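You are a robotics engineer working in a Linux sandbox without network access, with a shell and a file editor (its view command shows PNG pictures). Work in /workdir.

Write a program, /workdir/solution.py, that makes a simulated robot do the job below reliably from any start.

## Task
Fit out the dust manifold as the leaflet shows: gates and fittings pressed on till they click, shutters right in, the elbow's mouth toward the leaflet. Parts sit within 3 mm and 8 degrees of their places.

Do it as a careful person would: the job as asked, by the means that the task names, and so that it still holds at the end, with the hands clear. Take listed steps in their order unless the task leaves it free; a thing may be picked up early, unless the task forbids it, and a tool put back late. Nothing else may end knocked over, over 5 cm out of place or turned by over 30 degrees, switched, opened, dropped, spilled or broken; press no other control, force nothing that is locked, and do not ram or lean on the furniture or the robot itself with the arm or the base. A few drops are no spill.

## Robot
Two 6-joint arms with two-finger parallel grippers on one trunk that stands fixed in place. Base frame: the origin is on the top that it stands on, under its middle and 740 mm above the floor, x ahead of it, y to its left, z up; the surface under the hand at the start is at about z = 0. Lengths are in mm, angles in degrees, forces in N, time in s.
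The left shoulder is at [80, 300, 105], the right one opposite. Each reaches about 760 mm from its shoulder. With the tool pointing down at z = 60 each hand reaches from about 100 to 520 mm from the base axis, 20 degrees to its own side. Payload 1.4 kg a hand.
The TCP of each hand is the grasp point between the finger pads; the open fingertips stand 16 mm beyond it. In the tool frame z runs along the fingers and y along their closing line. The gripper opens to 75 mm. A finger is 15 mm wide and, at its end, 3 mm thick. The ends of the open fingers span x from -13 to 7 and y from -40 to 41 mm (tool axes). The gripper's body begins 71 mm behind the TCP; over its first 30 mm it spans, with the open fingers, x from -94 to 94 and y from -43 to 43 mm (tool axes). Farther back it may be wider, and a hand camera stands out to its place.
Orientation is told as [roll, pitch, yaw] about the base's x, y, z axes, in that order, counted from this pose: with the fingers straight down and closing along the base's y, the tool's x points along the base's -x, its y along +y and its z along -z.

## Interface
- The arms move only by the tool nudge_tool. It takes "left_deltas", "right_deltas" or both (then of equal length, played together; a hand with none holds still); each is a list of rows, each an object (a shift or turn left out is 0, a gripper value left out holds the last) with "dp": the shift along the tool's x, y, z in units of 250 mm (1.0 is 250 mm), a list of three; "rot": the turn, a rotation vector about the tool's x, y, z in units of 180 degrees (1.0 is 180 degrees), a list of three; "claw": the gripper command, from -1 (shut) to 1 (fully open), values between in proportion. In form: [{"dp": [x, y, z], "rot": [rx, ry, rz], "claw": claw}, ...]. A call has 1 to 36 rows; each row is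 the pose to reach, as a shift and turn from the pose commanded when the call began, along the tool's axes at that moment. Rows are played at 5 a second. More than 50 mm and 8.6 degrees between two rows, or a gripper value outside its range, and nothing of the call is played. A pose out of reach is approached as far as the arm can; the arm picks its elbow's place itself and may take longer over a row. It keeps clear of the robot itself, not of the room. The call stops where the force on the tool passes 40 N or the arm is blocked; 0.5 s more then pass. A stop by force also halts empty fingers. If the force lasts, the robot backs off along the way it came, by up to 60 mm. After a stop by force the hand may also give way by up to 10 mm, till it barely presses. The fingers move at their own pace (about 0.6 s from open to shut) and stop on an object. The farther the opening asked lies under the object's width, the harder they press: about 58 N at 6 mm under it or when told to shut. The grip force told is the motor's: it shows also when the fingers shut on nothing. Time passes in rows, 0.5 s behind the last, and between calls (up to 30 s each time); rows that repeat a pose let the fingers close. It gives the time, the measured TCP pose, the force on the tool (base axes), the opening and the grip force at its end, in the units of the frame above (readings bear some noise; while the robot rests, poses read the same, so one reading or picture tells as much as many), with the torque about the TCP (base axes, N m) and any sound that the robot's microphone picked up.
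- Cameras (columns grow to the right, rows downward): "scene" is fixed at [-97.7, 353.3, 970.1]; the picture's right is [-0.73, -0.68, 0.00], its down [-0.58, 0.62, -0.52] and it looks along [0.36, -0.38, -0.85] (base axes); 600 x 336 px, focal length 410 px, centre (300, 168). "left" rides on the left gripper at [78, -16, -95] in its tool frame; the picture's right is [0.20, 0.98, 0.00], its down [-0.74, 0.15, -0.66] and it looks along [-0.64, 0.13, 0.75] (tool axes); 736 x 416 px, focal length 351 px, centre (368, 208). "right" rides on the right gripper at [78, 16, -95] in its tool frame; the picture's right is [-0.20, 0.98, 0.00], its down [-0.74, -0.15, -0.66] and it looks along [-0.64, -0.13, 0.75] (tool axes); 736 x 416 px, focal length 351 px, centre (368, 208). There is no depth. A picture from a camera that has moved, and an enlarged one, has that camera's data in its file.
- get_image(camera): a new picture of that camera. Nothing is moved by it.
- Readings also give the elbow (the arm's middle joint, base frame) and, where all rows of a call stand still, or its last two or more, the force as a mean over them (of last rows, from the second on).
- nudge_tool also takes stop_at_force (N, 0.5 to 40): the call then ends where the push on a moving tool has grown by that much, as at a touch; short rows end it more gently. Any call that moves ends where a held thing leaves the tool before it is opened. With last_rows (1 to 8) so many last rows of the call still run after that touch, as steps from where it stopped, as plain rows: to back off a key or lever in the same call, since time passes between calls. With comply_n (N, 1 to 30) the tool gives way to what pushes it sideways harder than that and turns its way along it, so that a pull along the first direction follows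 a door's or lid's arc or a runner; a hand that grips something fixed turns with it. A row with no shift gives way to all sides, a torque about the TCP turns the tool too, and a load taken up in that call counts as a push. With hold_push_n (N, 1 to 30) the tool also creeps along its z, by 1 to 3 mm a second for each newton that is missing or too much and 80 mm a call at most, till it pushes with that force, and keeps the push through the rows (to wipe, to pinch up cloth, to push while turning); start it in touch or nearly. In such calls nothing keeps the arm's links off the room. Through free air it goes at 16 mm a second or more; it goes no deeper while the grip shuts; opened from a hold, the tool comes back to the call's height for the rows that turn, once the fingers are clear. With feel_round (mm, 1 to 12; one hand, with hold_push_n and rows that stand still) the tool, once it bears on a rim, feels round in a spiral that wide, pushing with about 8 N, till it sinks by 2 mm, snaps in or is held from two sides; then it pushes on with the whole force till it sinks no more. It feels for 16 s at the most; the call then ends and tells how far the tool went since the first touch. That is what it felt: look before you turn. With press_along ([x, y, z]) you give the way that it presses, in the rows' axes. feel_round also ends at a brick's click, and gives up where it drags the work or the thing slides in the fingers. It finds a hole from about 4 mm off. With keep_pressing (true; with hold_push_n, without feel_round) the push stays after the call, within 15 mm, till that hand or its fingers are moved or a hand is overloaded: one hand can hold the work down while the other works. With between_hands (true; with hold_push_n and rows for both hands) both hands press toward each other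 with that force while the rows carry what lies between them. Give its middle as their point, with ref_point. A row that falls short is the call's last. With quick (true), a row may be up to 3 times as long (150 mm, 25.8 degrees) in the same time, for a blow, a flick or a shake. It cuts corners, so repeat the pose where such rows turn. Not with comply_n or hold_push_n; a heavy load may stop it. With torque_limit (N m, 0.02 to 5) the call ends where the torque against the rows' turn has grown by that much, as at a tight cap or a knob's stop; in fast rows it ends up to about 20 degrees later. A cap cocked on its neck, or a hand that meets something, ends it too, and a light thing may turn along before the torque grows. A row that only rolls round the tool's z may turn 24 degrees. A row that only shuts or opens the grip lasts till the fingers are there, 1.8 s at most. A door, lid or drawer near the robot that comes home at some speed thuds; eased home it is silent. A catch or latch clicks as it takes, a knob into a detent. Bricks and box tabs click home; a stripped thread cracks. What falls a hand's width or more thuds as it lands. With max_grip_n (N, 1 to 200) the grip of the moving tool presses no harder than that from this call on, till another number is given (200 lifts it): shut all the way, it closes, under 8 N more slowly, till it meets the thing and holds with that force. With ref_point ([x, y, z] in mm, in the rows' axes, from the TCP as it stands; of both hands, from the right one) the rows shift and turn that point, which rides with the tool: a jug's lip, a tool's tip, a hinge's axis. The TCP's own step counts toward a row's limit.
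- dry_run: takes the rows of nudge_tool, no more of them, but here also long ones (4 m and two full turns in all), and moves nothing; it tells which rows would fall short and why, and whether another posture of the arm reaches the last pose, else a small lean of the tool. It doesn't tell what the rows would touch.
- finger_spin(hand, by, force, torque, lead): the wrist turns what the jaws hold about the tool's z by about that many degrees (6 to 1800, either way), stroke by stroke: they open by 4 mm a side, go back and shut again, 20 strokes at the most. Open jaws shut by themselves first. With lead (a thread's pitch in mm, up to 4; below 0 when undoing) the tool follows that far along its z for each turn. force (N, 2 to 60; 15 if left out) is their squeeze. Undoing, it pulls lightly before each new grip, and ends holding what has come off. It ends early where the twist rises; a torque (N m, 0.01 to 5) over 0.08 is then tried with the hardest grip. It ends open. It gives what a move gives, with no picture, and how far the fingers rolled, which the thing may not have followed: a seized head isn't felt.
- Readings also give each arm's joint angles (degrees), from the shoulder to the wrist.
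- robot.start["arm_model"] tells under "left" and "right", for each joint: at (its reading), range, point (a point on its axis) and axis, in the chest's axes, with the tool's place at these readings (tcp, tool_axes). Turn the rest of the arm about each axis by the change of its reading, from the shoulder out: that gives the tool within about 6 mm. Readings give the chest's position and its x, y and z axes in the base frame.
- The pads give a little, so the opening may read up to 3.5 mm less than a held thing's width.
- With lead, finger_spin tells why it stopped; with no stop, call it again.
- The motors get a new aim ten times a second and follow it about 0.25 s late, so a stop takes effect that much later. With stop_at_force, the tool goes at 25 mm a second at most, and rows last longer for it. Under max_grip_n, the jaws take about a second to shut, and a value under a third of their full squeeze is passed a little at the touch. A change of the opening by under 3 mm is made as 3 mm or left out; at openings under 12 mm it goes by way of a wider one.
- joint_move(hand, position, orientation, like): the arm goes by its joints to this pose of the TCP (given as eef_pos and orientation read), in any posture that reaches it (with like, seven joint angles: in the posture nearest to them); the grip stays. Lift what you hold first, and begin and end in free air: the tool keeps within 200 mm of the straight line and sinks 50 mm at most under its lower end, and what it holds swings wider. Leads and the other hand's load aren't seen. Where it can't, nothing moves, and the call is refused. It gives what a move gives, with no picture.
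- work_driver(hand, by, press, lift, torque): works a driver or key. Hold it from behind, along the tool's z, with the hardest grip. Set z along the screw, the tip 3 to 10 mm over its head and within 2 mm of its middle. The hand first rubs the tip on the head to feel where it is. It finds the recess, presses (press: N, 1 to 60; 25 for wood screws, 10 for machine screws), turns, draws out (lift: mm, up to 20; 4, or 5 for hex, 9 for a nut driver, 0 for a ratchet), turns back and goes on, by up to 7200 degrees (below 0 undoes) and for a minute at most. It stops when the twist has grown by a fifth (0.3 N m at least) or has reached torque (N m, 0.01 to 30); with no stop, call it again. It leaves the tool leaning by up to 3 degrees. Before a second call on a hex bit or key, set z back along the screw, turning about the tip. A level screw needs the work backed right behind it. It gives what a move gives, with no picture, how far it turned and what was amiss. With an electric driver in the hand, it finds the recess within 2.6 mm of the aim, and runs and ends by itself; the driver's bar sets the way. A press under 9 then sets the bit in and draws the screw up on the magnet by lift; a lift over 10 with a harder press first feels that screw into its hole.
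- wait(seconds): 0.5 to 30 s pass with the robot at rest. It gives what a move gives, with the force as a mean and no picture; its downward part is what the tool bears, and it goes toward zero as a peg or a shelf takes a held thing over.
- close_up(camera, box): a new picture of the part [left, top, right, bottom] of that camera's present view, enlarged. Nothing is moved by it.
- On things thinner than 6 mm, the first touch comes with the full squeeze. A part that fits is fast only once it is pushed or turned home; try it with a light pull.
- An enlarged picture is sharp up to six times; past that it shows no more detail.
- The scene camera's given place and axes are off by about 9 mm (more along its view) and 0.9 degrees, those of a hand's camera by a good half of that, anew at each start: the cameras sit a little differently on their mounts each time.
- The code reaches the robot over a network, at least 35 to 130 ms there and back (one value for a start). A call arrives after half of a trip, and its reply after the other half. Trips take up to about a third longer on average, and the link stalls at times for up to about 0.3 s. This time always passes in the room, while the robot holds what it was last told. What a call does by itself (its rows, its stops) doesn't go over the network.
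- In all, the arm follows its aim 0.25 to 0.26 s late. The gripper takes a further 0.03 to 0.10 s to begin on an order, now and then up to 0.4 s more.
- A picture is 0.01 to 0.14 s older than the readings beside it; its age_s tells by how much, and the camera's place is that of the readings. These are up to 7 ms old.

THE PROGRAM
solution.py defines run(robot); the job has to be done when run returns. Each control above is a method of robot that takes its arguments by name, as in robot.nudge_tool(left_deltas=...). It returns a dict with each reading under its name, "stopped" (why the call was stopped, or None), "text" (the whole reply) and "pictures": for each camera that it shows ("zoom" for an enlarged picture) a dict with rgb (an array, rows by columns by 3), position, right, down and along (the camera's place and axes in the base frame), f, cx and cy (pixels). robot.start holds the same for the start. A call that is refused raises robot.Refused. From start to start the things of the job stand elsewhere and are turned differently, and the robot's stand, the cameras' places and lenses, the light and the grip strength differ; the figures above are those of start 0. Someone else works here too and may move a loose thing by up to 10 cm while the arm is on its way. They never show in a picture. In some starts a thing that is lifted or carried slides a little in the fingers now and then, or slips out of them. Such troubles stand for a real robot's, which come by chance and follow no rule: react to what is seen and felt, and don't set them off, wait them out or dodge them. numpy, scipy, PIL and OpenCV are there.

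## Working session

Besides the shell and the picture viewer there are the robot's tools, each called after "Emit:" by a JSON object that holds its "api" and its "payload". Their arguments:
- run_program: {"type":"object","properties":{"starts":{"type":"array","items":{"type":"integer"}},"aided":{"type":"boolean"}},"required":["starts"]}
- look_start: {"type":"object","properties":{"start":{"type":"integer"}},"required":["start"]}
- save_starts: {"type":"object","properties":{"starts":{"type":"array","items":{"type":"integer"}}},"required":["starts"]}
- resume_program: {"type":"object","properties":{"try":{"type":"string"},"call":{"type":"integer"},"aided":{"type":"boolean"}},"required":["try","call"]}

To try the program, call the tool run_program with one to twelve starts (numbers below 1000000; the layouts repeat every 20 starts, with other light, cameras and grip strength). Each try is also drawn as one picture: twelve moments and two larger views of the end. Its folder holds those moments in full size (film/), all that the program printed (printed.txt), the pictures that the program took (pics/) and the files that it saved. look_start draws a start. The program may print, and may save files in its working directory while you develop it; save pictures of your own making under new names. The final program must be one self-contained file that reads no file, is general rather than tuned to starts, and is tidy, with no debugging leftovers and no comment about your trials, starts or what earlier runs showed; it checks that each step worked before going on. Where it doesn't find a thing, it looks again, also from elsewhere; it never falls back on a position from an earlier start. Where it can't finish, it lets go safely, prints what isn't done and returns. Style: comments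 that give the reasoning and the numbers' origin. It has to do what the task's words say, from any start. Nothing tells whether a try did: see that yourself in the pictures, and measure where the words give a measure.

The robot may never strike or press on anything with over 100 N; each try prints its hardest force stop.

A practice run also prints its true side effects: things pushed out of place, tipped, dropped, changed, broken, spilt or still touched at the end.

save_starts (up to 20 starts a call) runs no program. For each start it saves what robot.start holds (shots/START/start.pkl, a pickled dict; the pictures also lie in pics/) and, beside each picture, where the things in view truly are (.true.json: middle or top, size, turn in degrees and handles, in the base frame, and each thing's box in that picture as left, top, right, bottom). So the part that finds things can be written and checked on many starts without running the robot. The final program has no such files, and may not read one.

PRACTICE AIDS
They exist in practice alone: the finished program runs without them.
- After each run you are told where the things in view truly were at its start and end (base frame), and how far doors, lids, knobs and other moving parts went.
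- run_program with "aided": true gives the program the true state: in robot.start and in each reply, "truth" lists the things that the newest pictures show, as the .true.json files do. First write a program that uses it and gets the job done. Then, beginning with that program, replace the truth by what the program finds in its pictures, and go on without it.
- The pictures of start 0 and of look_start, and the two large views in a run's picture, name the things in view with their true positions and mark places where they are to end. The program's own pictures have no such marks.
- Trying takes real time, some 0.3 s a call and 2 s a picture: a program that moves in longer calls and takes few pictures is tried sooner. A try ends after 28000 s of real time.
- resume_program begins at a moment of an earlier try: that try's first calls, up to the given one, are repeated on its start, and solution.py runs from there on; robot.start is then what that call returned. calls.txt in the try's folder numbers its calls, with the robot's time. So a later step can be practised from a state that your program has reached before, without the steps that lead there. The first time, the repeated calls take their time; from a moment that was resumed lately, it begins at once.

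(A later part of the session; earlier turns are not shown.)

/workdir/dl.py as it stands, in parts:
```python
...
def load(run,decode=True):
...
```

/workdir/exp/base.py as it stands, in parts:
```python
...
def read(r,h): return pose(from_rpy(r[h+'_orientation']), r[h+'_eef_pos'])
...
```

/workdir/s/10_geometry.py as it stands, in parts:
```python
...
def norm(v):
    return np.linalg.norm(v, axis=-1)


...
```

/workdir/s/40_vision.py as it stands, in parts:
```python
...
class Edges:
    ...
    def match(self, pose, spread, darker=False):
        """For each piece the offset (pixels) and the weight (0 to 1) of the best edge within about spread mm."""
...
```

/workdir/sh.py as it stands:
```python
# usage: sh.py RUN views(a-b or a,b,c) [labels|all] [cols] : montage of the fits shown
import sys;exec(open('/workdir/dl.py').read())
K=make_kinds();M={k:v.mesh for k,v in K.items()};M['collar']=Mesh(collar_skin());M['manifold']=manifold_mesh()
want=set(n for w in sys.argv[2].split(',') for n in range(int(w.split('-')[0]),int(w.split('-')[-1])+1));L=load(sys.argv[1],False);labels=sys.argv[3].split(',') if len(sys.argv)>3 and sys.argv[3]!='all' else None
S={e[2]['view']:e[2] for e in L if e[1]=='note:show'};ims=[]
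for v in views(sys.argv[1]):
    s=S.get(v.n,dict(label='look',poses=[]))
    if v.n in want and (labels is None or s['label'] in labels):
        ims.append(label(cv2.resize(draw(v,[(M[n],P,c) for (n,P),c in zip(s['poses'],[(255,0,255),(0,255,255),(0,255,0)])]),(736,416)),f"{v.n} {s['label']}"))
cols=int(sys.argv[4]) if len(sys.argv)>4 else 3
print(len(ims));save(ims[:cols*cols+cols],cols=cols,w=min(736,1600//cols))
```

View /workdir/tmp/m.png

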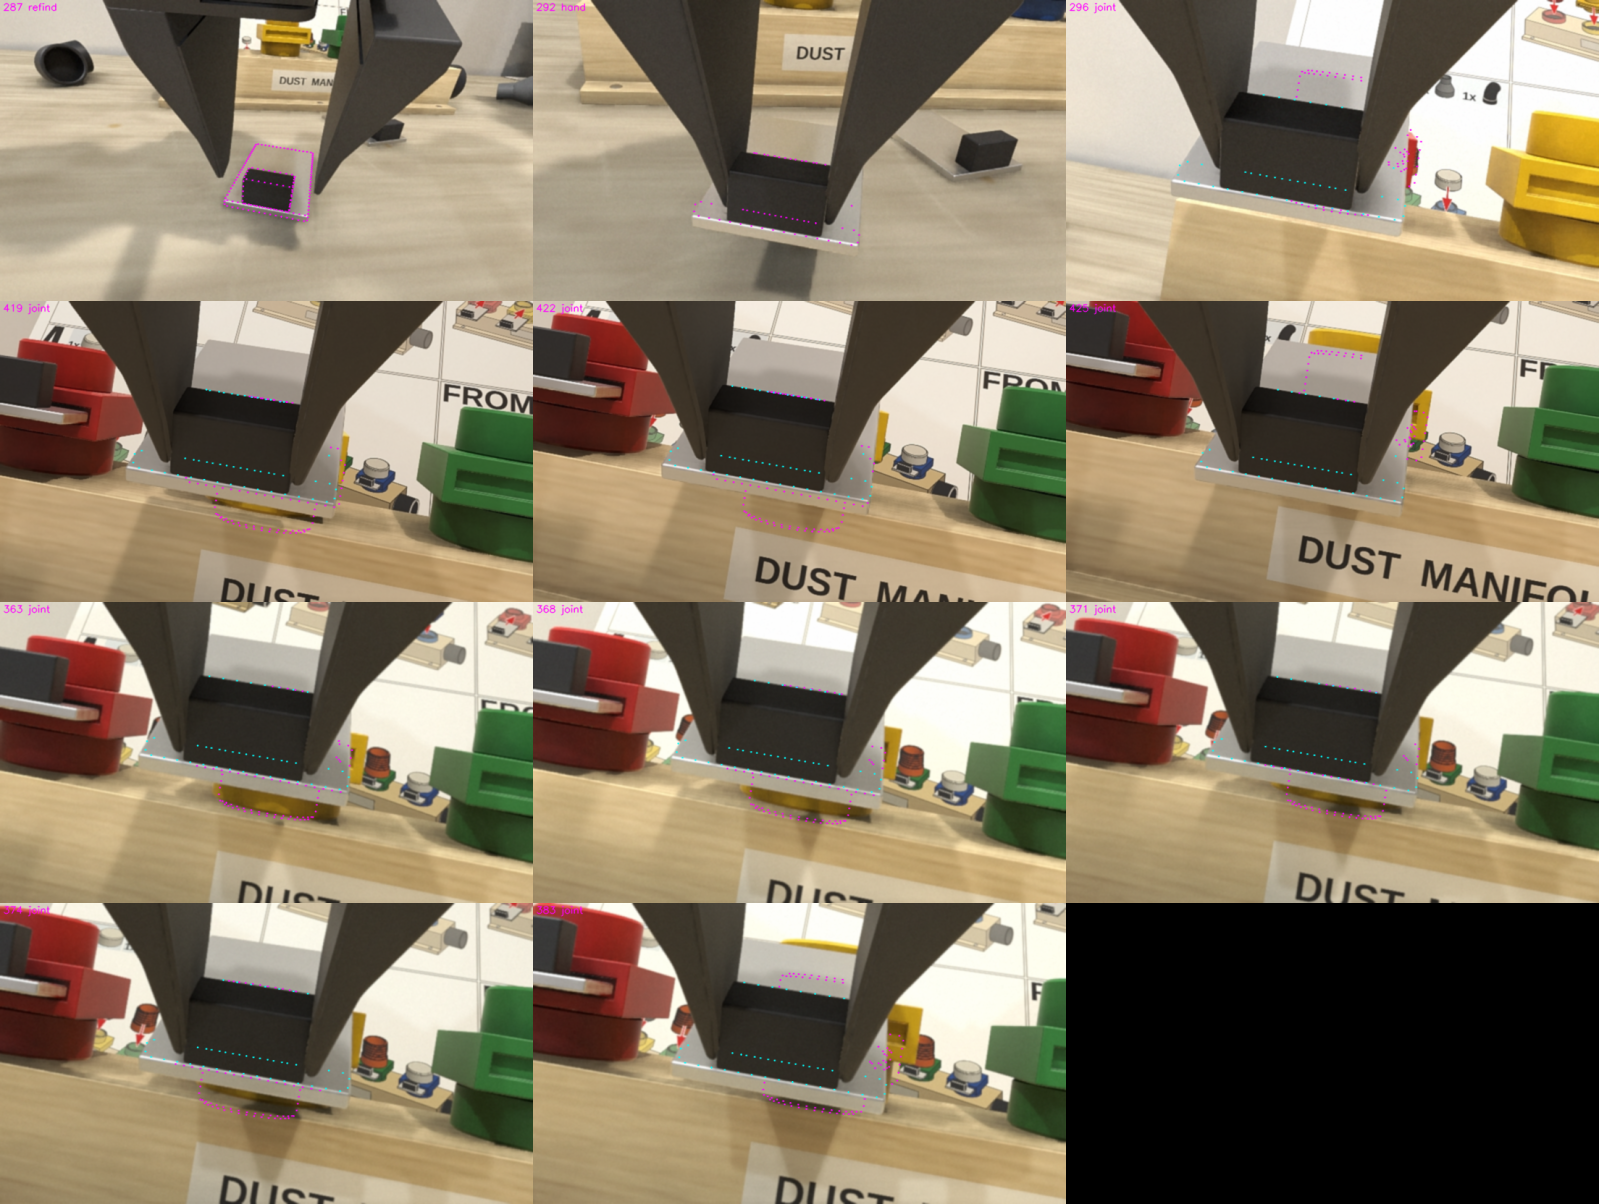

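```bash
cd /workdir && export OMP_NUM_THREADS=1 OPENBLAS_NUM_THREADS=1 && echo "### 4"; awk '/^\[472\] host/{f=1} f' runs/018_start4/debug.txt | head -45 | cut -c1-170; echo "### 2"; awk '/^\[34[0-9]\] checkpoint|^\[35[0-9]\] checkpoint/{f=1} f' runs/018_start2/debug.txt | head -30 | cut -c1-170
```

```text
### 4
[472] host [ 1.67  3.89 -1.19 -0.01 -0.01  0.1 ] 0.33 0.29 59
SETBACK the seat of the steel shutter cannot be made out
  put down -3 [ 2.49 -4.42  3.83 -1.26 -0.42  0.18] lag [-0.54  1.19  1.16 -1.01  0.84  0.32] [0.5 0.1 1.9]
[482] refind steel shutter [ 0.82  3.63 -2.22  0.04 -0.4   2.18] 0.60 0.69 77 1
[482] checkpoint step
== steel shutter left lean 30 width 25.6 to yellow [372.61  44.67  78.5    0.     0.     0.16]
[487] refind steel shutter [-2.1   1.7  -1.56 -0.26  0.22 -2.25] 0.37 0.51 174 1
[489] refind steel shutter [-0.53 -1.18  0.01  0.21  0.14 -0.13] 0.47 0.59 133 1
   run [ 1.35  0.4   0.88  0.06 -0.31 -0.74] lag [ 0.49  1.34 -1.4  -1.   -1.15  0.53]
  width 25.0 25.6 grip off [ 0.64 -1.    0.7  -0.11  0.07 -0.8 ]
[494] in hand [  2.4   -6.   -25.01  27.44  12.46  -0.7 ] 0.53 0.65 56
[498] in hand [ 0.7  -0.3   0.03 -0.12 -0.01  0.32] 0.54 0.62 57
[498] host [-2.33  4.88 -0.97  0.06  0.1  -0.02] 0.36 0.32 76
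   part from seat [-75.23  -4.6   -2.01   0.07   0.71   0.03]
   run [ 1.79  1.78  1.6   0.39 -0.37  0.59] lag [ 0.4   1.03  0.41 -0.95 -0.47 -0.58]
   run [ 0.28  2.2   1.59  0.21 -0.58  0.49] lag [ 0.22  0.93  0.58 -0.87 -0.28 -0.24]
   run [ 0.56  0.63 -0.34 -0.09  0.02  0.02] lag [ 0.39  0.8   0.77 -1.2  -0.59 -0.49]
[506] in hand [  0.37  -0.39  15.61   0.32 -25.93   0.1 ] 0.58 0.51 92
[506] host [-7.04 -1.07  1.15  0.03  0.04  0.  ] 0.43 0.50 68
   part from seat [-45.99   0.09  -0.89   0.32 -25.99   0.07]
   run [ 0.15 -1.56  2.59 -0.46  0.16 -0.21] lag [ 0.48  0.86 -1.78 -0.92 -0.92 -0.68]
   run [-0.52 -0.59  0.19  0.02  0.02  0.15] lag [ 0.32  1.08 -1.93 -0.71 -0.72 -0.31]
[511] in hand [ 5.48  0.15  2.84 -0.24 -2.19 -0.24] 0.55 0.41 79
[511] host [ 3.58 -4.56  0.57 -0.04  0.18 -0.24] 0.47 0.54 99
   part from seat [-58.26   5.14   0.25  -0.21  -2.4   -0.15]
   run [ 0.57 -0.52  0.17  0.02 -0.45 -0.08] lag [ 0.22  0.98 -1.54 -1.24 -0.46 -0.41]
[514] in hand [-0.21  0.23  1.7   0.42 -2.84  0.63] 0.56 0.45 101
[514] host [ 3.16  0.47 -0.8  -0.01  0.16 -0.27] 0.59 0.66 102
   part from seat [-64.5   -0.73   0.71   0.38  -2.55   0.98]
   run [ 0.2   0.27  0.17 -0.01 -0.06 -0.1 ] lag [ 0.29  0.91 -1.48 -1.24 -0.55 -0.56]
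[517] in hand [ 0.03  0.1   0.02 -0.27 -0.1  -0.47] 0.54 0.44 101
[517] host [ 1.9   0.15 -0.44 -0.05  0.03  0.34] 0.57 0.58 130
   part from seat [-63.07   0.45   0.24  -0.2   -0.07  -0.72]
  entered [-42.71  -0.62  -0.64] F [-1.9  0.7 -2.6] lag [ 0.35  1.04 -1.74 -0.96 -0.59 -0.47]
  pushed 2 [-21.     1.51  -8.16   0.51   4.07  -0.49] F [-7.3  3.5 -1.6] lag [ 1.29  1.19 -2.44 -5.78  2.78 -1.53] snap
[521] in hand [ 0.08 -0.25  0.31 -0.22 -0.66 -0.04] 0.63 0.44 77
[521] host [-1.4   1.54 -1.45  0.07  0.09  0.15] 0.65 0.63 147
   part from seat [-19.48  -0.08  -6.94   0.23   3.32  -0.71]
  pushed 5 [26.07 -2.23  7.25 -1.42 -4.95  1.98] F [-1.   1.4 -1.9] lag [ 0.21  0.94 -2.07 -1.45  1.4  -0.4 ] snappop
[523] in hand [ -4.87   0.26 -11.25  -0.55  15.55  -0.86] 0.57 0.63 53
[523] host [ 3.05  2.25 11.07 -0.08 -0.03  0.19] 0.47 0.29 166
   part from seat [16.17 -3.61 -4.72 -1.43 10.63  0.92]
[527] checkpoint step
== white cap right lean 22 width 49 to blue [ 422.62 -135.19   89.1     0.      0.    -14.84]
[533] refind white cap [ 0.39 -3.94 -1.09 -0.49 -0.61 -0.56] 0.58 0.46 188 2
### 2
[346] checkpoint step
== steel shutter right lean 22 width 25.6 to blue [425.27 -87.92  78.5    0.     0.    -0.62]
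[352] refind steel shutter [ 4.87  6.33  0.32  0.04 -0.46 -0.34] 0.62 0.66 148 2
[354] refind steel shutter [-0.77 -1.09  0.94 -0.01  0.24  0.22] 0.65 0.69 119 2
   run [ 0.91  0.06  1.58  0.14  0.3  -0.1 ] lag [ 0.3   1.25  0.58 -0.64 -0.61 -0.69]
  width 44.5 25.6 grip off [ 0.67  0.94  1.52  0.23  0.15 -0.21]
SETBACK the fingers missed the steel shutter
[360] checkpoint step
== steel shutter left lean 22 width 25.6 to red [428.19 182.07  78.5    0.     0.    -0.62]
[372] refind steel shutter [ 0.22 -9.13  7.99 -0.76 -1.6  -1.14] 0.54 0.61 135 2
[374] refind steel shutter [ 0.1   0.27  0.4   0.21 -0.59  1.07] 0.52 0.60 148 1
   run [-1.21  0.84 -0.11  0.18 -0.26 -0.06] lag [ 0.33  0.94  0.92 -0.85  1.1  -0.7 ]
  width 25.0 25.6 grip off [-1.02 -0.88  0.51  0.13  0.27 -0.12]
[379] in hand [ 0.    0.19 -1.53 -0.66  3.53  0.17] 0.55 0.67 90
[382] in hand [ 0.04  0.1  -0.12 -0.11  0.   -0.23] 0.62 0.74 72
[382] host [ 1.21  1.23 -2.41  0.02  0.12 -0.25] 0.67 0.59 161
   part from seat [-79.93  -0.7    1.45  -0.18   0.07   0.11]
   run [ 0.3   1.64  0.59  0.05 -0.13  0.33] lag [ 0.55  0.68 -1.33 -1.12 -0.55 -0.62]
   run [-0.03 -0.08  0.26  0.02 -0.06 -0.  ] lag [ 0.49  0.66 -1.32 -1.13 -0.54 -0.63]
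[388] in hand [-0.06  0.01  0.04  0.01  0.03  0.08] 0.65 0.74 89
[388] host [-0.76  0.08 -0.31  0.05  0.02  0.06] 0.64 0.60 134
   part from seat [-60.28   0.09   0.15  -0.05   0.07   0.02]
  entered [-43.41  -0.34  -0.42] F [-2.8  0.7 -1.7] lag [ 0.71  0.79 -1.45 -1.16 -0.82 -0.72]
  pushed 2 [-0.7   0.66 -0.87  0.23  0.11  0.07] F [-4.   0.  -1.3] lag [ 0.66  0.89 -1.83 -1.77 -0.22 -0.66] snap
[392] in hand [-0.38 -0.06 -0.2   0.25  0.83  0.19] 0.72 0.79 72
[392] host [-1.62  0.72 -0.3   0.07  0.02  0.03] 0.71 0.73 115
   part from seat [ 0.4  -0.14 -0.23  0.39  0.92  0.24]
  pushed 5 [-0.02  0.33 -0.9   0.05  0.12  0.27] F [-2.1 -0.8  1. ] lag [ 0.84 -1.86 -0.14 -7.32  0.64 -0.84] snap
[394] in hand [-0.12 -0.07 -0.26  0.24  0.53 -0.1 ] 0.71 0.78 72
[394] host [-0.57  0.57 -0.46  0.06  0.08  0.18] 0.71 0.73 114
```

```bash
cd /workdir && export OMP_NUM_THREADS=1 OPENBLAS_NUM_THREADS=1 && python3 sh.py 018_start4 514-527 all 2 && cp tmp/m.png tmp/m1.png; python3 sh.py 018_start2 352-354 all 2 && cp tmp/m.png tmp/m2.png; python3 -c "
import cv2,numpy as np
ims=[cv2.imread(f'tmp/m{k}.png') for k in (1,2)]
W=max(i.shape[1] for i in ims)
cv2.imwrite('tmp/m.png',np.vstack([np.pad(i,((0,0),(0,W-i.shape[1]),(0,0))) for i in ims]))"; sed -n 355,364p runs/018_start2/calls.txt | cut -c1-200
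```

```text
5
2
355 692.7 s nudge_tool
356 695.0 s nudge_tool
357 696.8 s nudge_tool
358 698.0 s nudge_tool
359 699.5 s nudge_tool
360 701.5 s nudge_tool
361 703.1 s nudge_tool
362 707.3 s nudge_tool
363 709.3 s nudge_tool
364 709.3 s get_image
```

View /workdir/tmp/m.png

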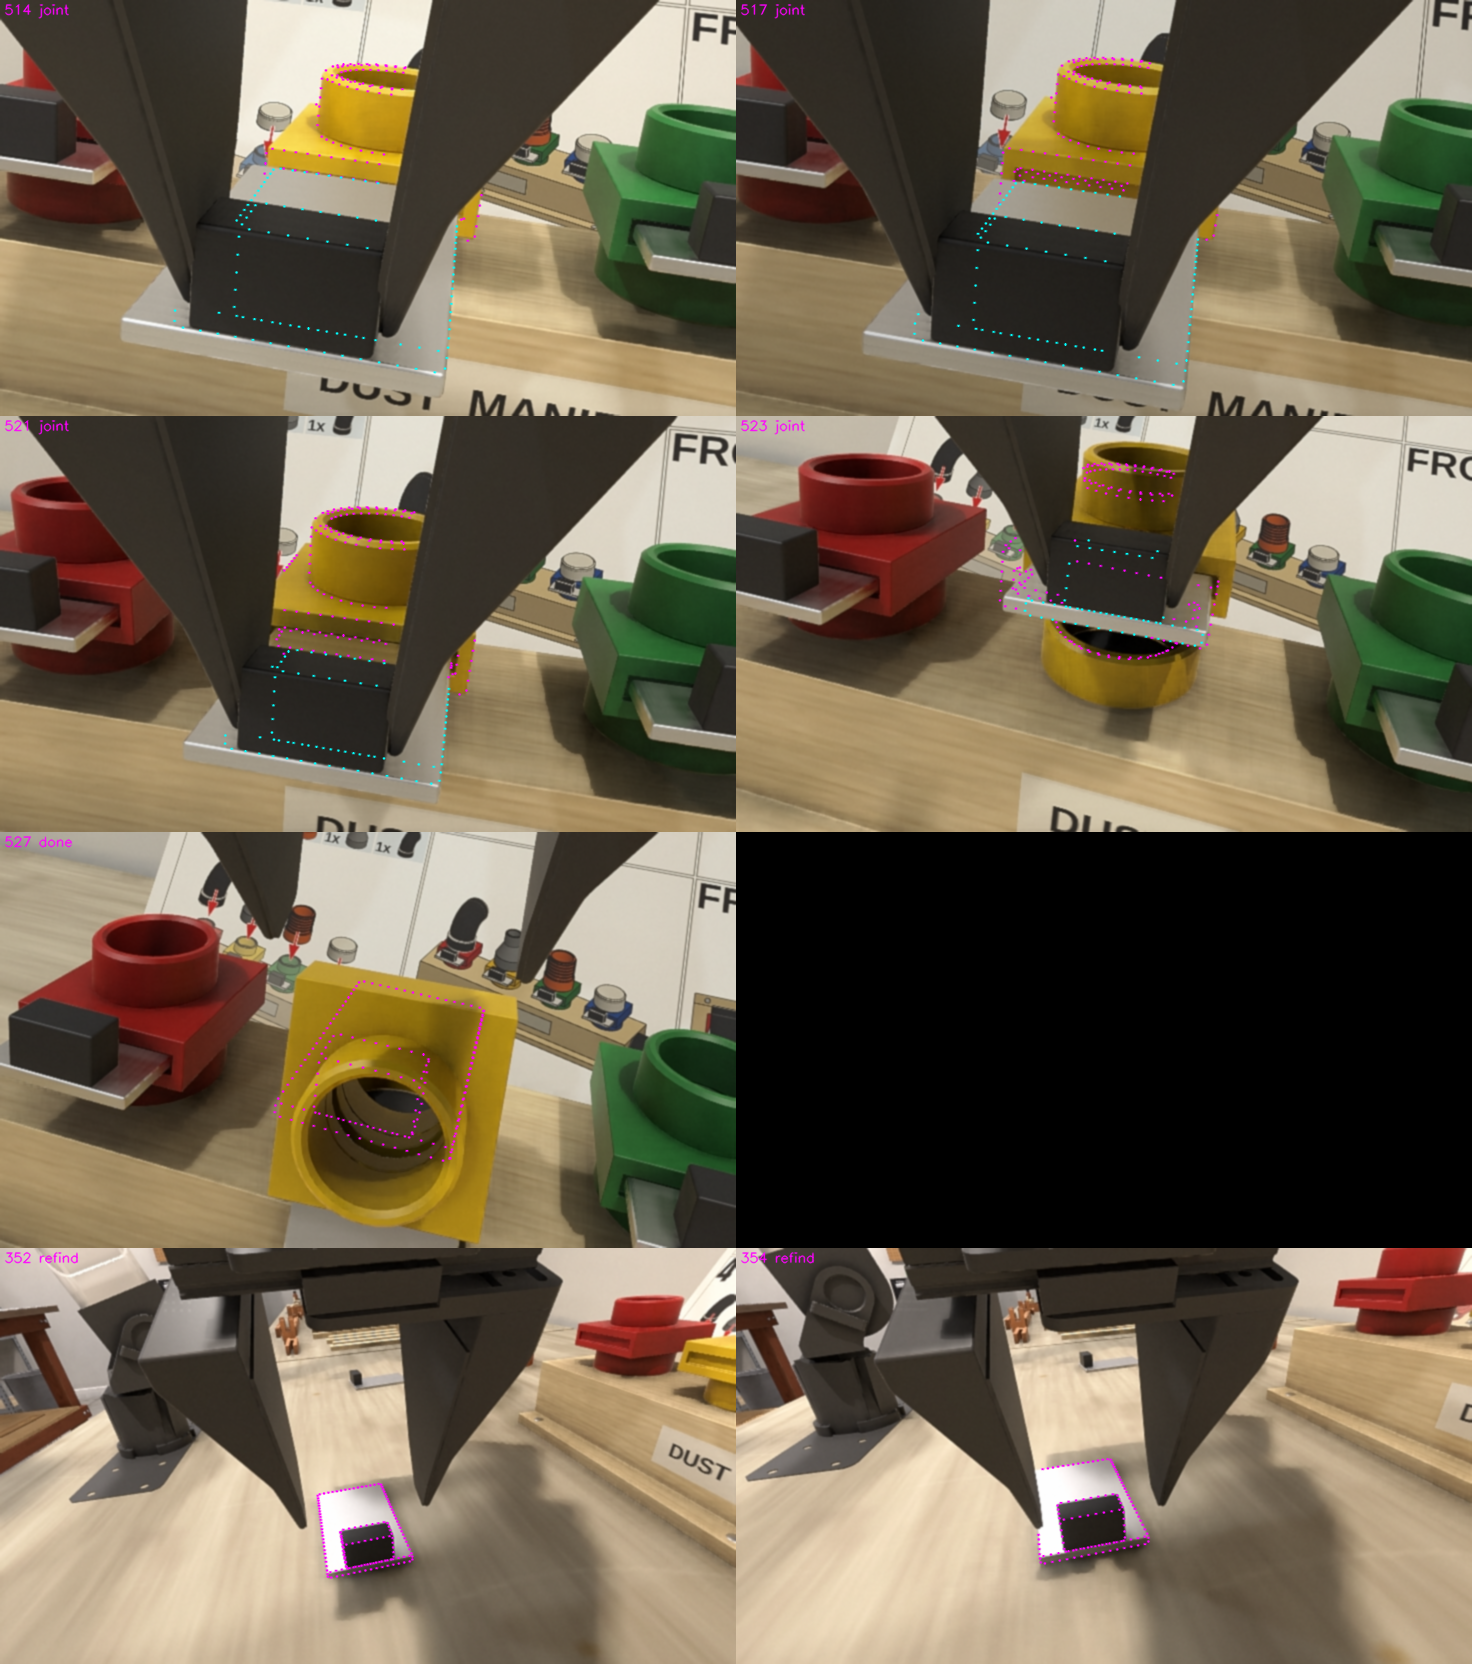

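```bash
cd /workdir && cat > tmp/t40.py <<'E'
import re,glob,numpy as np
for f in sorted(glob.glob('/workdir/runs/01[4-8]*/debug.txt')):
    cur='';n=0
    for l in open(f):
        if l.startswith('=='): cur=l[3:45].strip();first=True
        m=re.match(r'\[(\d+)\] in hand \[(.*?)\] (.*)',l)
        if m:
            v=np.array(m[2].split(),float);n+=1
            if np.linalg.norm(v[:3])>3.5 or np.linalg.norm(v[3:])>6: print(f.split('/')[3],m[1],cur,'FIRST' if first else '',v,m[3])
            first=False
    print(f.split('/')[3],n)
E
python3 tmp/t40.py; echo; awk '/^\[41[0-9]\] checkpoint|^\[42[0-9]\] checkpoint/{f=1} f' runs/018_start6/debug.txt | head -70 | cut -c1-150
```

```text
014_start1 26
015_start1 0
016_start1 0
017_start1 54
017_start2 0
017_start3 5
017_start4 13
018_start1 292 steel shutter left lean 22 width 25.6 to r FIRST [  0.52  -0.11 -15.52   9.4   26.33  -0.52] 0.64 0.48 52
018_start1 563 grey reducer right lean 135 width 28 to No FIRST [ 6.77  1.97 -6.54  0.54 -0.63  0.89] 0.58 0.32 329
018_start1 66
018_start2 409 steel shutter left lean 22 width 25.6 to y FIRST [  7.72   0.82 -12.22  -1.11  12.94  -0.16] 0.55 0.59 75
018_start2 413 steel shutter left lean 22 width 25.6 to y  [ 0.55  0.21 -5.61  0.12 14.67 -0.2 ] 0.70 0.50 52
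018_start2 33
018_start3 351 steel shutter left lean 22 width 25.6 to y  [  3.19  -0.27 -18.05   0.08  29.25  -0.28] 0.66 0.45 45
018_start3 33
018_start4 383 steel shutter left lean 12 width 12.0 to N FIRST [ 1.04  3.22  2.07 -1.2   0.88  0.99] 0.65 0.66 117
018_start4 468 steel shutter left lean 22 width 25.6 to y FIRST [  0.81  -2.11 -17.12  26.59  11.55  -0.52] 0.67 0.45 57
018_start4 494 steel shutter left lean 30 width 25.6 to y FIRST [  2.4   -6.   -25.01  27.44  12.46  -0.7 ] 0.53 0.65 56
018_start4 506 steel shutter left lean 30 width 25.6 to y  [  0.37  -0.39  15.61   0.32 -25.93   0.1 ] 0.58 0.51 92
018_start4 511 steel shutter left lean 30 width 25.6 to y  [ 5.48  0.15  2.84 -0.24 -2.19 -0.24] 0.55 0.41 79
018_start4 523 steel shutter left lean 30 width 25.6 to y  [ -4.87   0.26 -11.25  -0.55  15.55  -0.86] 0.57 0.63 53
018_start4 93
018_start5 65
018_start6 205 green gate right lean 37 width 56 to green  [-0.04 -0.12 -4.03 -0.6  -0.57  0.38] 0.79 0.63 298
018_start6 473 steel shutter left lean 30 width 25.6 to g  [-2.66  0.16 -7.76 -0.24 17.7   0.39] 0.54 0.59 18
018_start6 483 steel shutter left lean 30 width 25.6 to g  [ 3.92 -0.23 -1.3   0.45  2.01 -0.1 ] 0.53 0.40 52
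018_start6 45
```

```bash
cd /workdir && grep -n "checkpoint" runs/018_start6/debug.txt | tail -14 | head -8 | tr '\n' ' '; awk '/^\[4[0-9][0-9]\] checkpoint/{f=1} f' runs/018_start6/debug.txt | head -64 | cut -c1-150;  grep -m6 "big lag" runs/018_start6/printed.txt; grep -v "big lag" runs/018_start6/printed.txt | head -8
```

```text
11:[42] checkpoint step 32:[147] checkpoint step 52:[179] checkpoint step 73:[214] checkpoint step 94:[249] checkpoint step 121:[286] checkpoint step 175:[360] checkpoint step 201:[396] checkpoint step [432] checkpoint step
== steel shutter left lean 22 width 25.6 to green [425.78  15.81  78.5    0.     0.     1.06]
[438] refind steel shutter [-0.33 -1.01  2.44 -0.73  0.09  0.25] 0.45 0.42 134 2
[440] refind steel shutter [ 1.7  -0.3   0.95  0.38  0.11 -0.39] 0.47 0.44 117 1
   run [-2.04 -8.84 -6.75 -2.78 -0.17  0.25] lag [ 0.47  0.49  2.68 -2.42 -3.32 -0.41]
   run [ 1.31 -4.1  -1.83 -1.45 -0.28 -0.02] lag [ 0.42  0.83  2.33 -2.1  -3.2  -0.3 ]
   run [ 0.61 -1.74 -0.34 -0.59 -0.42  0.02] lag [ 0.49  0.68  2.49 -2.19 -3.39 -0.3 ]
  width 0.0 25.6 grip off [ 1.83  0.17 -0.6   0.12  0.71 -0.04]
SETBACK the fingers missed the steel shutter
[450] checkpoint step
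== steel shutter left lean 30 width 25.6 to green [425.78  15.81  78.5    0.     0.     1.06]
[460] refind steel shutter [-1.56  5.41  4.02  0.76  1.44 -0.2 ] 0.65 0.70 128 2
[462] refind steel shutter [ 0.33 -0.75 -0.21 -0.06  0.2   0.04] 0.65 0.72 123 1
   run [ 1.21  1.64  0.66  0.41 -0.72  0.03] lag [ 1.12  0.23  2.64 -3.09 -2.92 -0.77]
   run [ 0.57  1.2   0.73  0.12 -0.71  0.3 ] lag [ 1.35  0.2   2.87 -3.35 -3.19 -0.72]
  width 24.8 25.6 grip off [ 1.03  0.92  0.12 -0.44 -0.21  0.61]
[469] in hand [-0.14  0.22  0.15 -0.11  0.51 -0.77] 0.63 0.72 89
[473] in hand [-2.66  0.16 -7.76 -0.24 17.7   0.39] 0.54 0.59 18
[473] host [-0.5  -1.97 -1.06  0.01  0.17 -0.33] 0.53 0.59 156
   part from seat [-83.21   8.91 -12.68   1.81  20.42   1.08]
   run [ 8.29  2.29 18.98  0.43 -3.35  1.27] lag [ 0.54 -0.17 -1.32 -2.13  0.27 -0.37]
   run [ 7.61  7.   11.4   1.13 -2.55  1.47] lag [ 0.59 -0.23 -1.41 -2.08 -0.01 -0.52]
   run [ 7.43  8.56  8.16  1.38 -2.55  1.48] lag [ 0.62 -0.35 -1.15 -2.6   0.09 -0.78]
   run [ 5.95  9.41  7.11  1.51 -2.3   1.77] lag [ 0.53 -0.39 -1.16 -2.44  0.19 -0.55]
[483] in hand [ 3.92 -0.23 -1.3   0.45  2.01 -0.1 ] 0.53 0.40 52
[483] host [-0.05  1.91  0.43 -0.    0.    0.  ] 0.75 0.48 62
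   part from seat [-63.35  -9.05  -4.44  -1.09   4.31  -1.88]
   run [ 6.77  9.46  6.92  1.44 -2.15  1.82] lag [ 0.59 -0.29 -1.35 -2.37  0.02 -0.52]
   run [ 6.55  9.81  6.19  1.77 -2.11  1.89] lag [ 0.55 -0.02 -1.65 -2.05  0.22 -0.43]
   run [ 6.03 10.67  6.47  1.45 -2.28  1.64] lag [ 0.62 -0.42 -1.03 -2.57 -0.   -0.65]
   run [ 6.16  9.29  7.91  1.72 -2.35  1.74] lag [ 0.47 -0.27 -1.41 -2.23  0.33 -0.6 ]
[492] in hand [ 2.05  0.06 -0.53 -0.33  0.63  0.09] 0.63 0.47 52
[492] host [-1.6  -0.39 -0.03 -0.02 -0.01  0.01] 0.72 0.68 46
   part from seat [-63.67  -6.59  -4.87  -2.04   2.97  -1.72]
   run [ 6.19 10.18  6.88  1.36 -2.32  1.84] lag [ 0.5  -0.42 -1.09 -2.52  0.12 -0.52]
   run [ 6.76  9.74  7.65  1.76 -2.38  1.59] lag [ 0.49 -0.36 -1.2  -2.51  0.22 -0.85]
   run [ 6.59 10.07  7.34  1.58 -2.36  1.9 ] lag [ 0.45 -0.31 -1.25 -2.46  0.3  -0.69]
   run [ 7.07 11.21  7.24  1.56 -2.03  1.99] lag [ 0.63 -0.27 -1.52 -2.03 -0.01 -0.62]
[501] in hand [ 2.17 -0.2   0.19  0.35 -0.2   0.13] 0.61 0.42 45
[501] host [ 0.02  0.28  0.03 -0.01  0.    0.  ] 0.64 0.73 36
   part from seat [-66.    -9.02  -4.54  -1.2    1.83  -1.89]
   run [ 5.8  10.47  6.59  1.38 -2.29  2.04] lag [ 0.51 -0.34 -1.27 -2.17  0.26 -0.28]
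   run [ 6.51  8.65  6.9   1.59 -2.48  1.73] lag [ 0.38 -0.13 -1.34 -2.39  0.37 -0.35]
   run [ 6.8  10.1   8.18  1.78 -2.53  1.81] lag [ 0.32 -0.14 -1.44 -2.29  0.49 -0.45]
   run [ 6.64 13.69  5.75  2.06 -2.1   2.03] lag [ 0.49 -0.19 -1.26 -1.96  0.27 -0.52]
[510] in hand [ 1.47 -0.06 -0.35 -0.28  0.27  0.1 ] 0.70 0.51 52
[510] host [ 0.02  0.22  0.38 -0.01  0.    0.  ] 0.65 0.75 35
   part from seat [-66.37 -11.32  -3.56  -2.34   2.34  -1.98]
   run [ 7.96 10.14  9.    1.32 -2.5   1.93] lag [ 0.56 -0.24 -1.4  -2.17  0.2  -0.53]
   run [ 7.25 10.64  7.66  1.47 -2.33  1.96] lag [ 0.61 -0.21 -1.43 -2.13  0.19 -0.47]
   run [ 6.94  9.34  8.02  1.46 -2.42  1.6 ] lag [ 0.6  -0.28 -1.36 -2.4   0.1  -0.72]
   run [ 6.41  9.92  6.94  1.62 -2.25  1.84] lag [ 0.56 -0.13 -1.5  -2.21  0.22 -0.59]
[519] in hand [ 0.46 -0.05 -0.01 -0.06 -0.07  0.11] 0.65 0.46 43
[519] host [ 0.52 -0.46 -0.35  0.01  0.01  0.01] 0.61 0.70 40
   part from seat [-67.55  -7.06  -3.71  -1.7    2.17  -1.77]
   run [ 5.49 10.05  7.77  1.4  -2.41  2.04] lag [ 0.39 -0.22 -1.44 -2.09  0.42 -0.16]
   run [ 7.42 10.61  8.28  1.85 -2.54  1.74] lag [ 0.43 -0.17 -1.51 -2.16  0.43 -0.56]
   run [ 7.95 11.36  7.82  1.51 -2.5   1.71] lag [ 0.62 -0.41 -1.12 -2.67  0.11 -0.92]
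   run [ 6.12 10.15  7.18  1.65 -2.23  1.94] lag [ 0.49 -0.2  -1.44 -2.2   0.29 -0.6 ]
[528] in hand [ 0.23  0.04  0.    0.   -0.04  0.05] 0.65 0.45 44
[528] host [0.98 0.34 0.01 0.01 0.02 0.01] 0.63 0.71 42
   part from seat [-67.96  -7.8   -4.32  -1.66   2.16  -1.94]
   run [ 6.35 10.64  6.83  1.46 -2.37  1.95] lag [ 0.48 -0.28 -1.17 -2.45  0.27 -0.49]
   run [ 6.37 10.21  7.91  1.52 -2.43  1.79] lag [ 0.44 -0.38 -1.1  -2.51  0.27 -0.54]
  [254] big lag [-0.55  0.01  1.09 -3.07  1.42  1.79] at [-59.86   4.35 122.    33.23 -11.39 -27.01]
  [285] big lag [ 0.03 -3.24  0.25 -0.29  0.25  1.7 ] at [-20.28   6.69  88.66  60.91   8.41  22.42]
  [287] big lag [ 0.08 -3.21  0.3  -0.33  0.22  1.72] at [-20.28   6.69  88.66  60.91   8.41  22.42]
  [397] big lag [ 3.55 -2.46  1.48 -0.42 -3.51 -1.25] at [ 24.72 -17.06  84.47  74.25  -1.42   2.76]
  [398] big lag [ 3.53 -2.47  2.98 -2.45 -3.5  -1.16] at [ 24.72 -17.06  86.01  71.37  -1.42   2.76]
  [435] big lag [ 3.21 -2.38  2.69 -2.13 -3.42 -0.94] at [ 24.72 -17.06  86.01  71.37  -1.42   2.76]
  [244] stopped: stopped in row 31 (left hand): the arm was blocked; the commanded pose is now the measured one
  [245] stopped: stopped in row 20 (left hand): the arm was blocked; the commanded pose is now the measured one
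[349] Setback: the steel shutter does not go into its seat.
[450] Setback: the fingers missed the steel shutter.
[537] Setback: the steel shutter does not go into its seat.
[537] Setback: the left arm finds no way.
[537] Setback: the left arm finds no way.
[537] Setback: the left arm finds no way.
```

```bash
cd /workdir && awk '/^\[214\] checkpoint/{f=1} f' runs/018_start6/debug.txt | head -22 | cut -c1-170; awk '/^\[286\] checkpoint/{f=1} f' runs/018_start6/debug.txt | head -34 | cut -c1-150; grep -h "pressed" runs/01[4-8]*/debug.txt | grep snap | awk '{print $2}' | sort -n | uniq -c
```

```text
[214] checkpoint step
== blue gate left lean 45 width 56 to blue [476.93 -73.26  57.2    0.     0.     1.06]
[220] refind blue gate [ 0.84  0.45 -0.4   0.14 -0.27  0.31] 0.62 0.52 315 1
[222] refind blue gate [-0.26  0.39 -0.46 -0.1   0.6   0.09] 0.59 0.50 280 1
   run [-0.51  1.2  -0.87 -0.23  0.03  0.22] lag [ 0.52  1.07  0.86 -1.08 -0.81 -0.58]
  width 55.4 56 grip off [-0.22 -1.16 -1.05  0.06 -0.2   0.24]
[227] in hand [-0.48 -0.37  0.2   0.19 -0.46  0.19] 0.76 0.57 197
[231] in hand [-0.06 -0.   -0.03 -0.15  0.12 -0.01] 0.76 0.60 197
[231] host [-2.24  0.08  2.07 -0.16  0.19  0.02] 0.61 0.61 202
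   part from seat [-0.63  2.25 19.45  1.2   1.44 -0.1 ]
   run [ 0.84  0.45  3.33  0.12 -0.59 -0.16] lag [-0.5  -2.35  0.97 -1.67  1.3  -0.98]
   run [ 0.49  1.16  0.35  0.67 -0.01 -0.68] lag [-0.45 -2.23  0.78 -1.55  1.2   0.68]
   run [-0.59  0.04  0.38  0.08  0.   -0.15] lag [-0.5  -2.35  0.93 -1.57  1.2   0.66]
[239] in hand [-0.01  0.02  0.    0.13  0.07  0.04] 0.76 0.60 197
[239] host [-0.17 -0.48  0.3  -0.07  0.14  0.02] 0.60 0.62 183
   part from seat [ 0.69  0.48 18.93  0.11 -0.08  0.18]
  entered [1.39 0.04 2.99] F [ 2.3 -3.   0.1] lag [-0.45 -2.13  0.69 -1.12  0.83  0.96]
  pressed 12 [ 1.58 -1.07 -0.03 -0.31 -0.45 -0.1 ] F [-0.4  0.8 14.2] lag [ 0.46  6.13  3.19  7.81 -4.4   0.89] 
  pressed 19 [ 0.42 -2.09 -0.38  0.19 -0.05 -0.22] F [-1.1  1.2 19. ] lag [-0.38  7.9   4.41 10.15 -6.58  0.86] 
  pressed 25 [ 1.66 -0.52 -0.86 -1.09 -0.1   0.21] F [ 0.2 -1.9  4.2] lag [0. 0. 0. 0. 0. 0.] 
  pressed 31 [-0.15 -1.26 -3.61  0.4  -0.   -0.22] F [ 1.  -0.8  3.3] lag [0. 0. 0. 0. 0. 0.] snap
[249] checkpoint step
[286] checkpoint step
== steel shutter left lean 22 width 25.6 to yellow [424.12 105.79  78.5    0.     0.     1.06]
[290] refind steel shutter [-1.75  1.05  2.25  0.16 -0.   -0.66] 0.36 0.55 148 1
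[292] refind steel shutter [ 1.49 -0.27 -0.61  0.11  0.43 -0.14] 0.42 0.54 139 1
   run [ 1.4   2.81 -1.28  1.04 -0.49 -0.79] lag [ 0.42 -0.1   1.15 -2.43 -0.33  1.49]
   run [ 0.45  1.39 -0.36  0.45  0.08 -0.41] lag [ 0.51  0.01  0.89 -2.21 -0.4   0.24]
  width 24.8 25.6 grip off [ 0.14 -1.25 -0.5   0.26 -0.12 -0.54]
[299] in hand [-0.36  0.53  0.68 -0.33 -0.12  0.52] 0.67 0.75 84
[303] in hand [ 0.4   0.3  -0.27 -0.   -0.13  0.09] 0.61 0.71 34
[303] host [-0.17 -0.62 -2.66  0.03  0.11 -0.19] 0.60 0.58 189
   part from seat [-78.6    1.95  -4.51   1.18   0.84   0.09]
   run [ 0.84 -0.09  2.17 -0.22 -0.54  0.13] lag [ 0.62 -0.86 -0.38 -2.64 -0.49 -0.09]
   run [-0.22  1.23  0.92 -0.01 -0.07  0.13] lag [ 0.73 -0.88 -0.31 -2.5  -0.49 -0.1 ]
   run [-0.21 -1.07  0.38 -0.35  0.11 -0.33] lag [ 0.81 -0.8  -0.32 -2.6  -0.92 -0.38]
   run [ 0.75  0.41  1.3  -0.09 -0.21  0.02] lag [ 0.88 -0.86 -0.33 -2.66 -0.81 -0.4 ]
[313] in hand [ 0.1  -0.11 -0.03 -0.03  0.02  0.01] 0.51 0.67 80
[313] host [ 0.84  0.6  -0.24  0.02  0.03  0.01] 0.62 0.60 159
   part from seat [-62.53  -1.04  -0.85   0.04   0.2   -0.02]
  entered [-52.92   1.27  -2.21] F [-3.5  0.4 -0.1] lag [ 1.19 -0.51 -0.22 -2.01 -0.23 -0.79]
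   run [-1.67 -0.3   0.1   0.32  0.15 -0.03] lag [ 0.58 -0.71 -0.47 -2.21 -0.59 -0.21]
[318] in hand [-0.08 -0.23  0.05 -0.4  -0.02 -0.6 ] 0.52 0.67 84
[318] host [ 0.27 -0.06  0.03  0.   -0.    0.05] 0.61 0.59 142
   part from seat [-59.66   0.48  -0.27  -0.72  -0.16  -0.62]
  entered [-53.16   0.51  -1.64] F [-3.   0.1  0.4] lag [ 1.05 -0.31 -0.5  -1.82 -0.03 -0.37]
   run [-0.66  0.61  0.34 -0.22  0.22 -0.1 ] lag [ 0.85 -0.89 -0.37 -2.52 -0.99 -0.44]
[323] in hand [-0.01 -0.04  0.03  0.04 -0.04  0.01] 0.52 0.67 82
[323] host [ 0.21  0.49 -0.11  0.03  0.   -0.01] 0.63 0.58 144
   part from seat [-60.55  -1.28  -0.53   0.23  -0.27   0.12]
  entered [-53.4    0.37  -1.67] F [-3.9  0.7  0.5] lag [ 1.1  -0.39 -0.34 -1.96 -0.03 -0.55]
   run [-0.75  0.89 -0.03  0.11  0.03  0.46] lag [ 0.71 -0.79 -0.37 -2.44 -0.69  0.07]
   run [ 0.78 -0.04  1.24 -0.07 -0.04 -0.39] lag [ 0.9  -0.83 -0.53 -2.6  -0.92 -0.52]
   run [-0.5   0.1   0.16 -0.18  0.23  0.2 ] lag [ 0.94 -0.75 -0.66 -2.35 -1.09 -0.23]
[332] in hand [ 0.1   0.2  -0.05  0.24 -0.03  0.35] 0.52 0.67 82
[332] host [-0.06 -0.43 -0.01 -0.02 -0.01  0.19] 0.62 0.59 141
     22 19
     17 25
      4 31
```

```bash
cd /workdir && cat > tmp/t41.py <<'E'
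exec(open('/workdir/dl.py').read())
import re
rows=[]
for f in sorted(glob.glob('/workdir/runs/01[4-8]*/debug.txt')):
    for l in open(f):
        if l.startswith('=='): cur=l[3:38].strip()
        m=re.match(r'  (pressed|pushed) (\d+) .*F \[(.*?)\] lag \[(.*?)\] (.*)',l)
        if m: rows.append((np.abs(np.array(m[4].split(),float)).max(),f.split('/')[3],cur,m[1],m[2],m[3],m[4],m[5]))
for r in sorted(rows)[-12:]: print(r)
for run in sorted(glob.glob('/workdir/runs/01[4-8]*')):
    L=load(run.split('/')[-1],False)
    for i,(n,name,kw,r) in enumerate(L):
        if r.get('stopped'):
            pl=L[i+1][2] if L[i+1][1]=='note:play' else {}
            rows=kw.get('left_deltas') or kw.get('right_deltas') or []
            print(run[-10:],n,r['stopped'][:70],len(rows),pl and pl['aim']-pl['q0'])
E
python3 tmp/t41.py | cut -c1-220 | head -40
```

```text
(np.float64(10.49), '018_start1', 'black elbow left lean 30 width 49.0', 'pressed', '25', ' 0.5 -2.6 20.3', ' 0.38  6.47  4.65 10.49 -3.13 -0.4 ', 'snap')
(np.float64(10.57), '017_start1', 'steel shutter right lean 22 width 2', 'pushed', '0', '-6.4  1.2 -0.8', ' -1.45  -1.68  -0.79 -10.57  -5.11   1.25', '')
(np.float64(10.66), '018_start5', 'yellow gate left lean 30 width 56 t', 'pressed', '31', ' 2.1  1.2 27.2', '-0.29  7.45  6.11 10.66 -4.05  0.63', 'snap')
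(np.float64(11.46), '018_start4', 'orange cuff left lean 30 width 49.0', 'pressed', '25', ' 0.  -2.3 21.2', ' 0.58  7.08  4.82 11.46  1.19 -0.66', 'snap')
(np.float64(11.52), '018_start6', 'green gate right lean 37 width 56 t', 'pressed', '25', ' 4.4  2.1 21.1', ' 0.27  6.84  5.21 11.52  4.38 -0.62', 'snap')
(np.float64(11.56), '014_start1', 'yellow gate right lean 30 width 56', 'pressed', '30', '-0.4 -3.6 26.1', ' 0.77  9.81  6.05 11.56  7.77 -0.5 ', '')
(np.float64(11.88), '017_start1', 'steel shutter left lean 22 width 25', 'pushed', '0', '-9.6 -2.   4. ', '  1.7    0.92  -0.29 -11.88   5.09  -1.02', '')
(np.float64(12.09), '018_start1', 'steel shutter right lean 30 width 2', 'pushed', '2', '-14.2  -4.    5.8', ' -2.7    3.1   -1.58 -12.09  -5.18   1.2 ', 'snap')
(np.float64(12.19), '017_start1', 'steel shutter right lean 22 width 2', 'pushed', '0', '-6.4  2.4  1.9', ' -0.85  -1.91  -0.12 -12.19  -3.53   0.59', '')
(np.float64(12.56), '014_start1', 'red gate left lean 30 width 56 to r', 'pressed', '30', ' 3.7 -1.6 25.4', '-0.36  7.42  6.41 12.56 -3.02  1.01', '')
(np.float64(17.22), '017_start1', 'steel shutter right lean 30 width 2', 'pushed', '0', '-22.1  -0.9  -0.2', ' -4.53   0.97  -2.99 -17.22 -11.16   0.44', '')
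(np.float64(20.23), '017_start1', 'steel shutter right lean 22 width 2', 'pushed', '0', '-18.1   2.    2.3', ' -2.49   1.13  -1.59 -20.23  -8.69   1.18', '')
017_start1 363 stopped in row 17 (left hand): the arm was blocked; the commanded pose 17 [  3.23  -2.53  -0.95 -22.74   9.38  -1.3 ]
017_start1 403 stopped in row 19 (right hand): the arm was blocked; the commanded pos 19 [ -1.6   -2.48  -0.97 -24.17  -6.31   1.15]
018_start6 244 stopped in row 31 (left hand): the arm was blocked; the commanded pose 31 [ 0.79  6.47  8.17 11.99 -9.27  0.95]
018_start6 245 stopped in row 20 (left hand): the arm was blocked; the commanded pose 22 [-0.96 14.15  5.32 19.49 -8.6  -1.31]
```

```bash
cd /workdir && for s in 1 2 3 5 6; do echo "# $s"; grep -A3 -E "pushed" runs/018_start$s/debug.txt | grep -E "pushed|from seat" | sed 's/part from seat/->/' | tr -s ' ' | paste - - | sed 's/snap//g' | cut -c1-200; done
```

```text
# 1
 pushed 2 [-3.15 -0.73 0.55 -0.15 0.7 -0.04] F [-3.5 -0.1 -0.9] lag [-0.68 0.92 -1.44 -2.69 0.26 0.97] 	 -> [-0.06 -0.06 0.19 -0.18 0.89 -0.46]
 pushed 5 [-0.53 -0.78 -0.29 -0.04 0.19 -0.09] F [-1.6 0.5 -0.5] lag [ 0.28 -2.04 0.12 -7.55 -0.5 0.91] 	 -> [-0.42 -0.19 0.01 0.04 1.34 -0.24]
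 pushed 2 [-0.16 -0.93 -0.47 -0.2 0.25 0.21] F [-2.7 -0.7 -0.4] lag [-0.74 0.81 -1.35 -1.73 -0.14 0.84] 	 -> [-0.14 -0.2 0.2 0.07 0.86 -0.3 ]
 pushed 5 [-0.9 -0.51 -0.3 -0.1 -0.01 0.13] F [-1.6 2. -1.2] lag [-0.09 -1.86 -0.1 -6.56 -3.37 1.01] 	 -> [-0.38 -0.33 -0.38 -0.13 0.31 0.16]
 pushed 2 [-52.67 -7.03 4.49 -1.29 9.52 3.07] F [-14.2 -4. 5.8] lag [ -2.7 3.1 -1.58 -12.09 -5.18 1.2 ] 	 -> [-51.88 -3.43 6.43 -0.61 8.71 3.29]
 pushed 5 [0.22 1.97 0.1 0.83 0.79 0.45] F [-7.6 -1.3 -0.9] lag [-1.33 1.05 -1.45 -5.84 -4.57 0.49] 	 -> [ 0.01 0.45 -0.6 0.42 0.37 -0.23]
 pushed 2 [-12.85 1.08 -0.99 -0.22 2.93 -0.58] F [-4.1 0.9 -0.8] lag [ 0.68 1.21 -1.79 -3.77 1.83 -0.69] 	 -> [-10.33 0.44 -0.39 -0.6 1.43 -0.77]
 pushed 5 [-0.06 0.25 -0.91 -0.02 0.54 -0.43] F [-7.7 0.2 0.3] lag [ 0.97 0.69 -1.76 -6.99 3.6 -0.49] 	 -> [ 0.48 0.02 -0.73 0.1 0.23 -0.02]
# 2
 pushed 2 [-0.7 0.66 -0.87 0.23 0.11 0.07] F [-4. 0. -1.3] lag [ 0.66 0.89 -1.83 -1.77 -0.22 -0.66] 	 -> [ 0.4 -0.14 -0.23 0.39 0.92 0.24]
 pushed 5 [-0.02 0.33 -0.9 0.05 0.12 0.27] F [-2.1 -0.8 1. ] lag [ 0.84 -1.86 -0.14 -7.32 0.64 -0.84] 	 -> [ 0.31 -0.02 -0.41 0.23 0.57 -0.02]
# 3
 pushed 2 [-0.65 0.18 -0.68 0.14 0.24 0.12] F [-2.7 0.1 -3. ] lag [ 0.57 0.59 -1.44 -1.92 0.27 -0.73] 	 -> [-0.87 0.03 0.13 0.23 0.59 0.44]
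 pushed 5 [-0.01 -0.02 -0.98 -0.1 0.05 -0.04] F [-2.5 -1.2 -0.6] lag [ 0.81 -1.7 -0.14 -6.97 1.68 -0.54] 	 -> [ 0.24 0.14 -0.39 -0.2 0.18 -0.17]
# 5
 pushed 2 [-0.4 -0.64 -0.51 -0.12 0.26 0.01] F [-4.8 -2. -0.8] lag [-0.68 0.4 -1.36 -3.71 -0.16 0.97] 	 -> [ 0.56 0.33 -0.5 -0.36 -0.49 -0.33]
 pushed 5 [ 0.39 0.12 0.08 0.3 0.13 -0.12] F [-6.3 0.2 -1.4] lag [-0.89 0.47 -1.86 -5.03 -1.8 1.05] 	 -> [ 0.29 0. 0.14 0.32 -0.07 -0.09]
 pushed 2 [-0.65 1.12 -0.49 -0.11 0.45 0.04] F [-5.1 0.1 -1.5] lag [ 0.56 0.65 -1.5 -3.41 0.98 -0.9 ] 	 -> [ 0.26 -0.23 -0.29 -0.07 1.01 0.19]
 pushed 5 [-0.29 -0.6 -0.36 -0.31 0.18 -0.12] F [-3. 0.7 -1.5] lag [-0.14 -1.94 0.08 -6.58 3.63 -0.81] 	 -> [ 0.06 -0.03 -0.22 -0.41 0.72 -0.36]
 pushed 2 [-0.08 -0.21 -0.65 -0.13 0.06 -0.18] F [-4.5 -1.8 -0.3] lag [-0.8 0.73 -1.3 -3.22 -0.56 1.06] 	 -> [ 0.44 0.35 -0.16 0.07 0.44 -0.17]
 pushed 5 [ 0.28 0.31 -1.22 0.39 0.22 -0.05] F [-2.3 1.4 -1. ] lag [-0.19 -1.66 0.11 -5.61 -4.66 0.94] 	 -> [ 0.12 0.13 -0.27 0.48 0.23 0.07]
 pushed 2 [ 0.27 0.57 -0.98 -0.25 0.06 0.03] F [-3.6 1.9 -1.1] lag [ 0.54 0.85 -1.53 -2.76 0.7 -0.86] 	 -> [ 0.58 -0.42 -0.19 -0.04 0.56 0.32]
 pushed 5 [ 0.08 0.02 -0.57 -0.17 0.05 0.04] F [-2.3 0.3 -1.4] lag [ 0.03 -2.06 0.28 -5.7 4.35 -0.97] 	 -> [ 0.37 -0.14 -0.47 -0.08 0.23 0.1 ]
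# 6
 pushed 2 [-0.53 0.85 -0.21 0.42 0.5 -0.19] F [-3.7 0.3 -1.5] lag [ 0.98 -1.01 -0.21 -2.98 -0.69 -0.02] 	 -> [ 0.42 -0.37 0.2 0.67 1.38 0.41]
 pushed 5 [-0.43 0.61 -0.35 0.53 0.9 0.27] F [-3.5 0.2 1.4] lag [ 1.26 -3.1 1.34 -9.9 -0.06 -0.46] 	 -> [ 0.24 -0.26 -0.46 0.53 0.94 0.43]
 pushed 2 [ 0.22 0.69 -0.65 0.06 0.04 0. ] F [-3.8 0.4 -3.2] lag [ 0.94 -0.8 -0.93 -1.95 0.22 -0.04] 	 -> [ 0.29 0.04 -0.19 0.11 0.4 0.45]
 pushed 5 [-0.8 -0.51 -0.49 0.15 0.41 0.14] F [-2.8 0.1 2.8] lag [ 0.27 -2.43 0.63 -8.56 1.48 -0.36] 	 -> [ 0.25 0.04 -0.33 0.06 0.41 0.07]
 pushed 2 [-0.63 -0.69 -0.47 0.16 0.29 0.19] F [-3. -0.7 -1.9] lag [-0.11 0.7 -1.71 -1.1 0.01 0.06] 	 -> [-0.28 -0.23 0.1 0.43 0.61 0.19]
 pushed 5 [-0.09 -0.14 -0.75 0.51 0.16 -0.17] F [-2.2 2.2 -0.3] lag [ 0.13 -1.99 -0.36 -5.36 -3.49 -0.63] 	 -> [ 0.16 -0.02 -0.22 0.54 0.33 -0.09]
```

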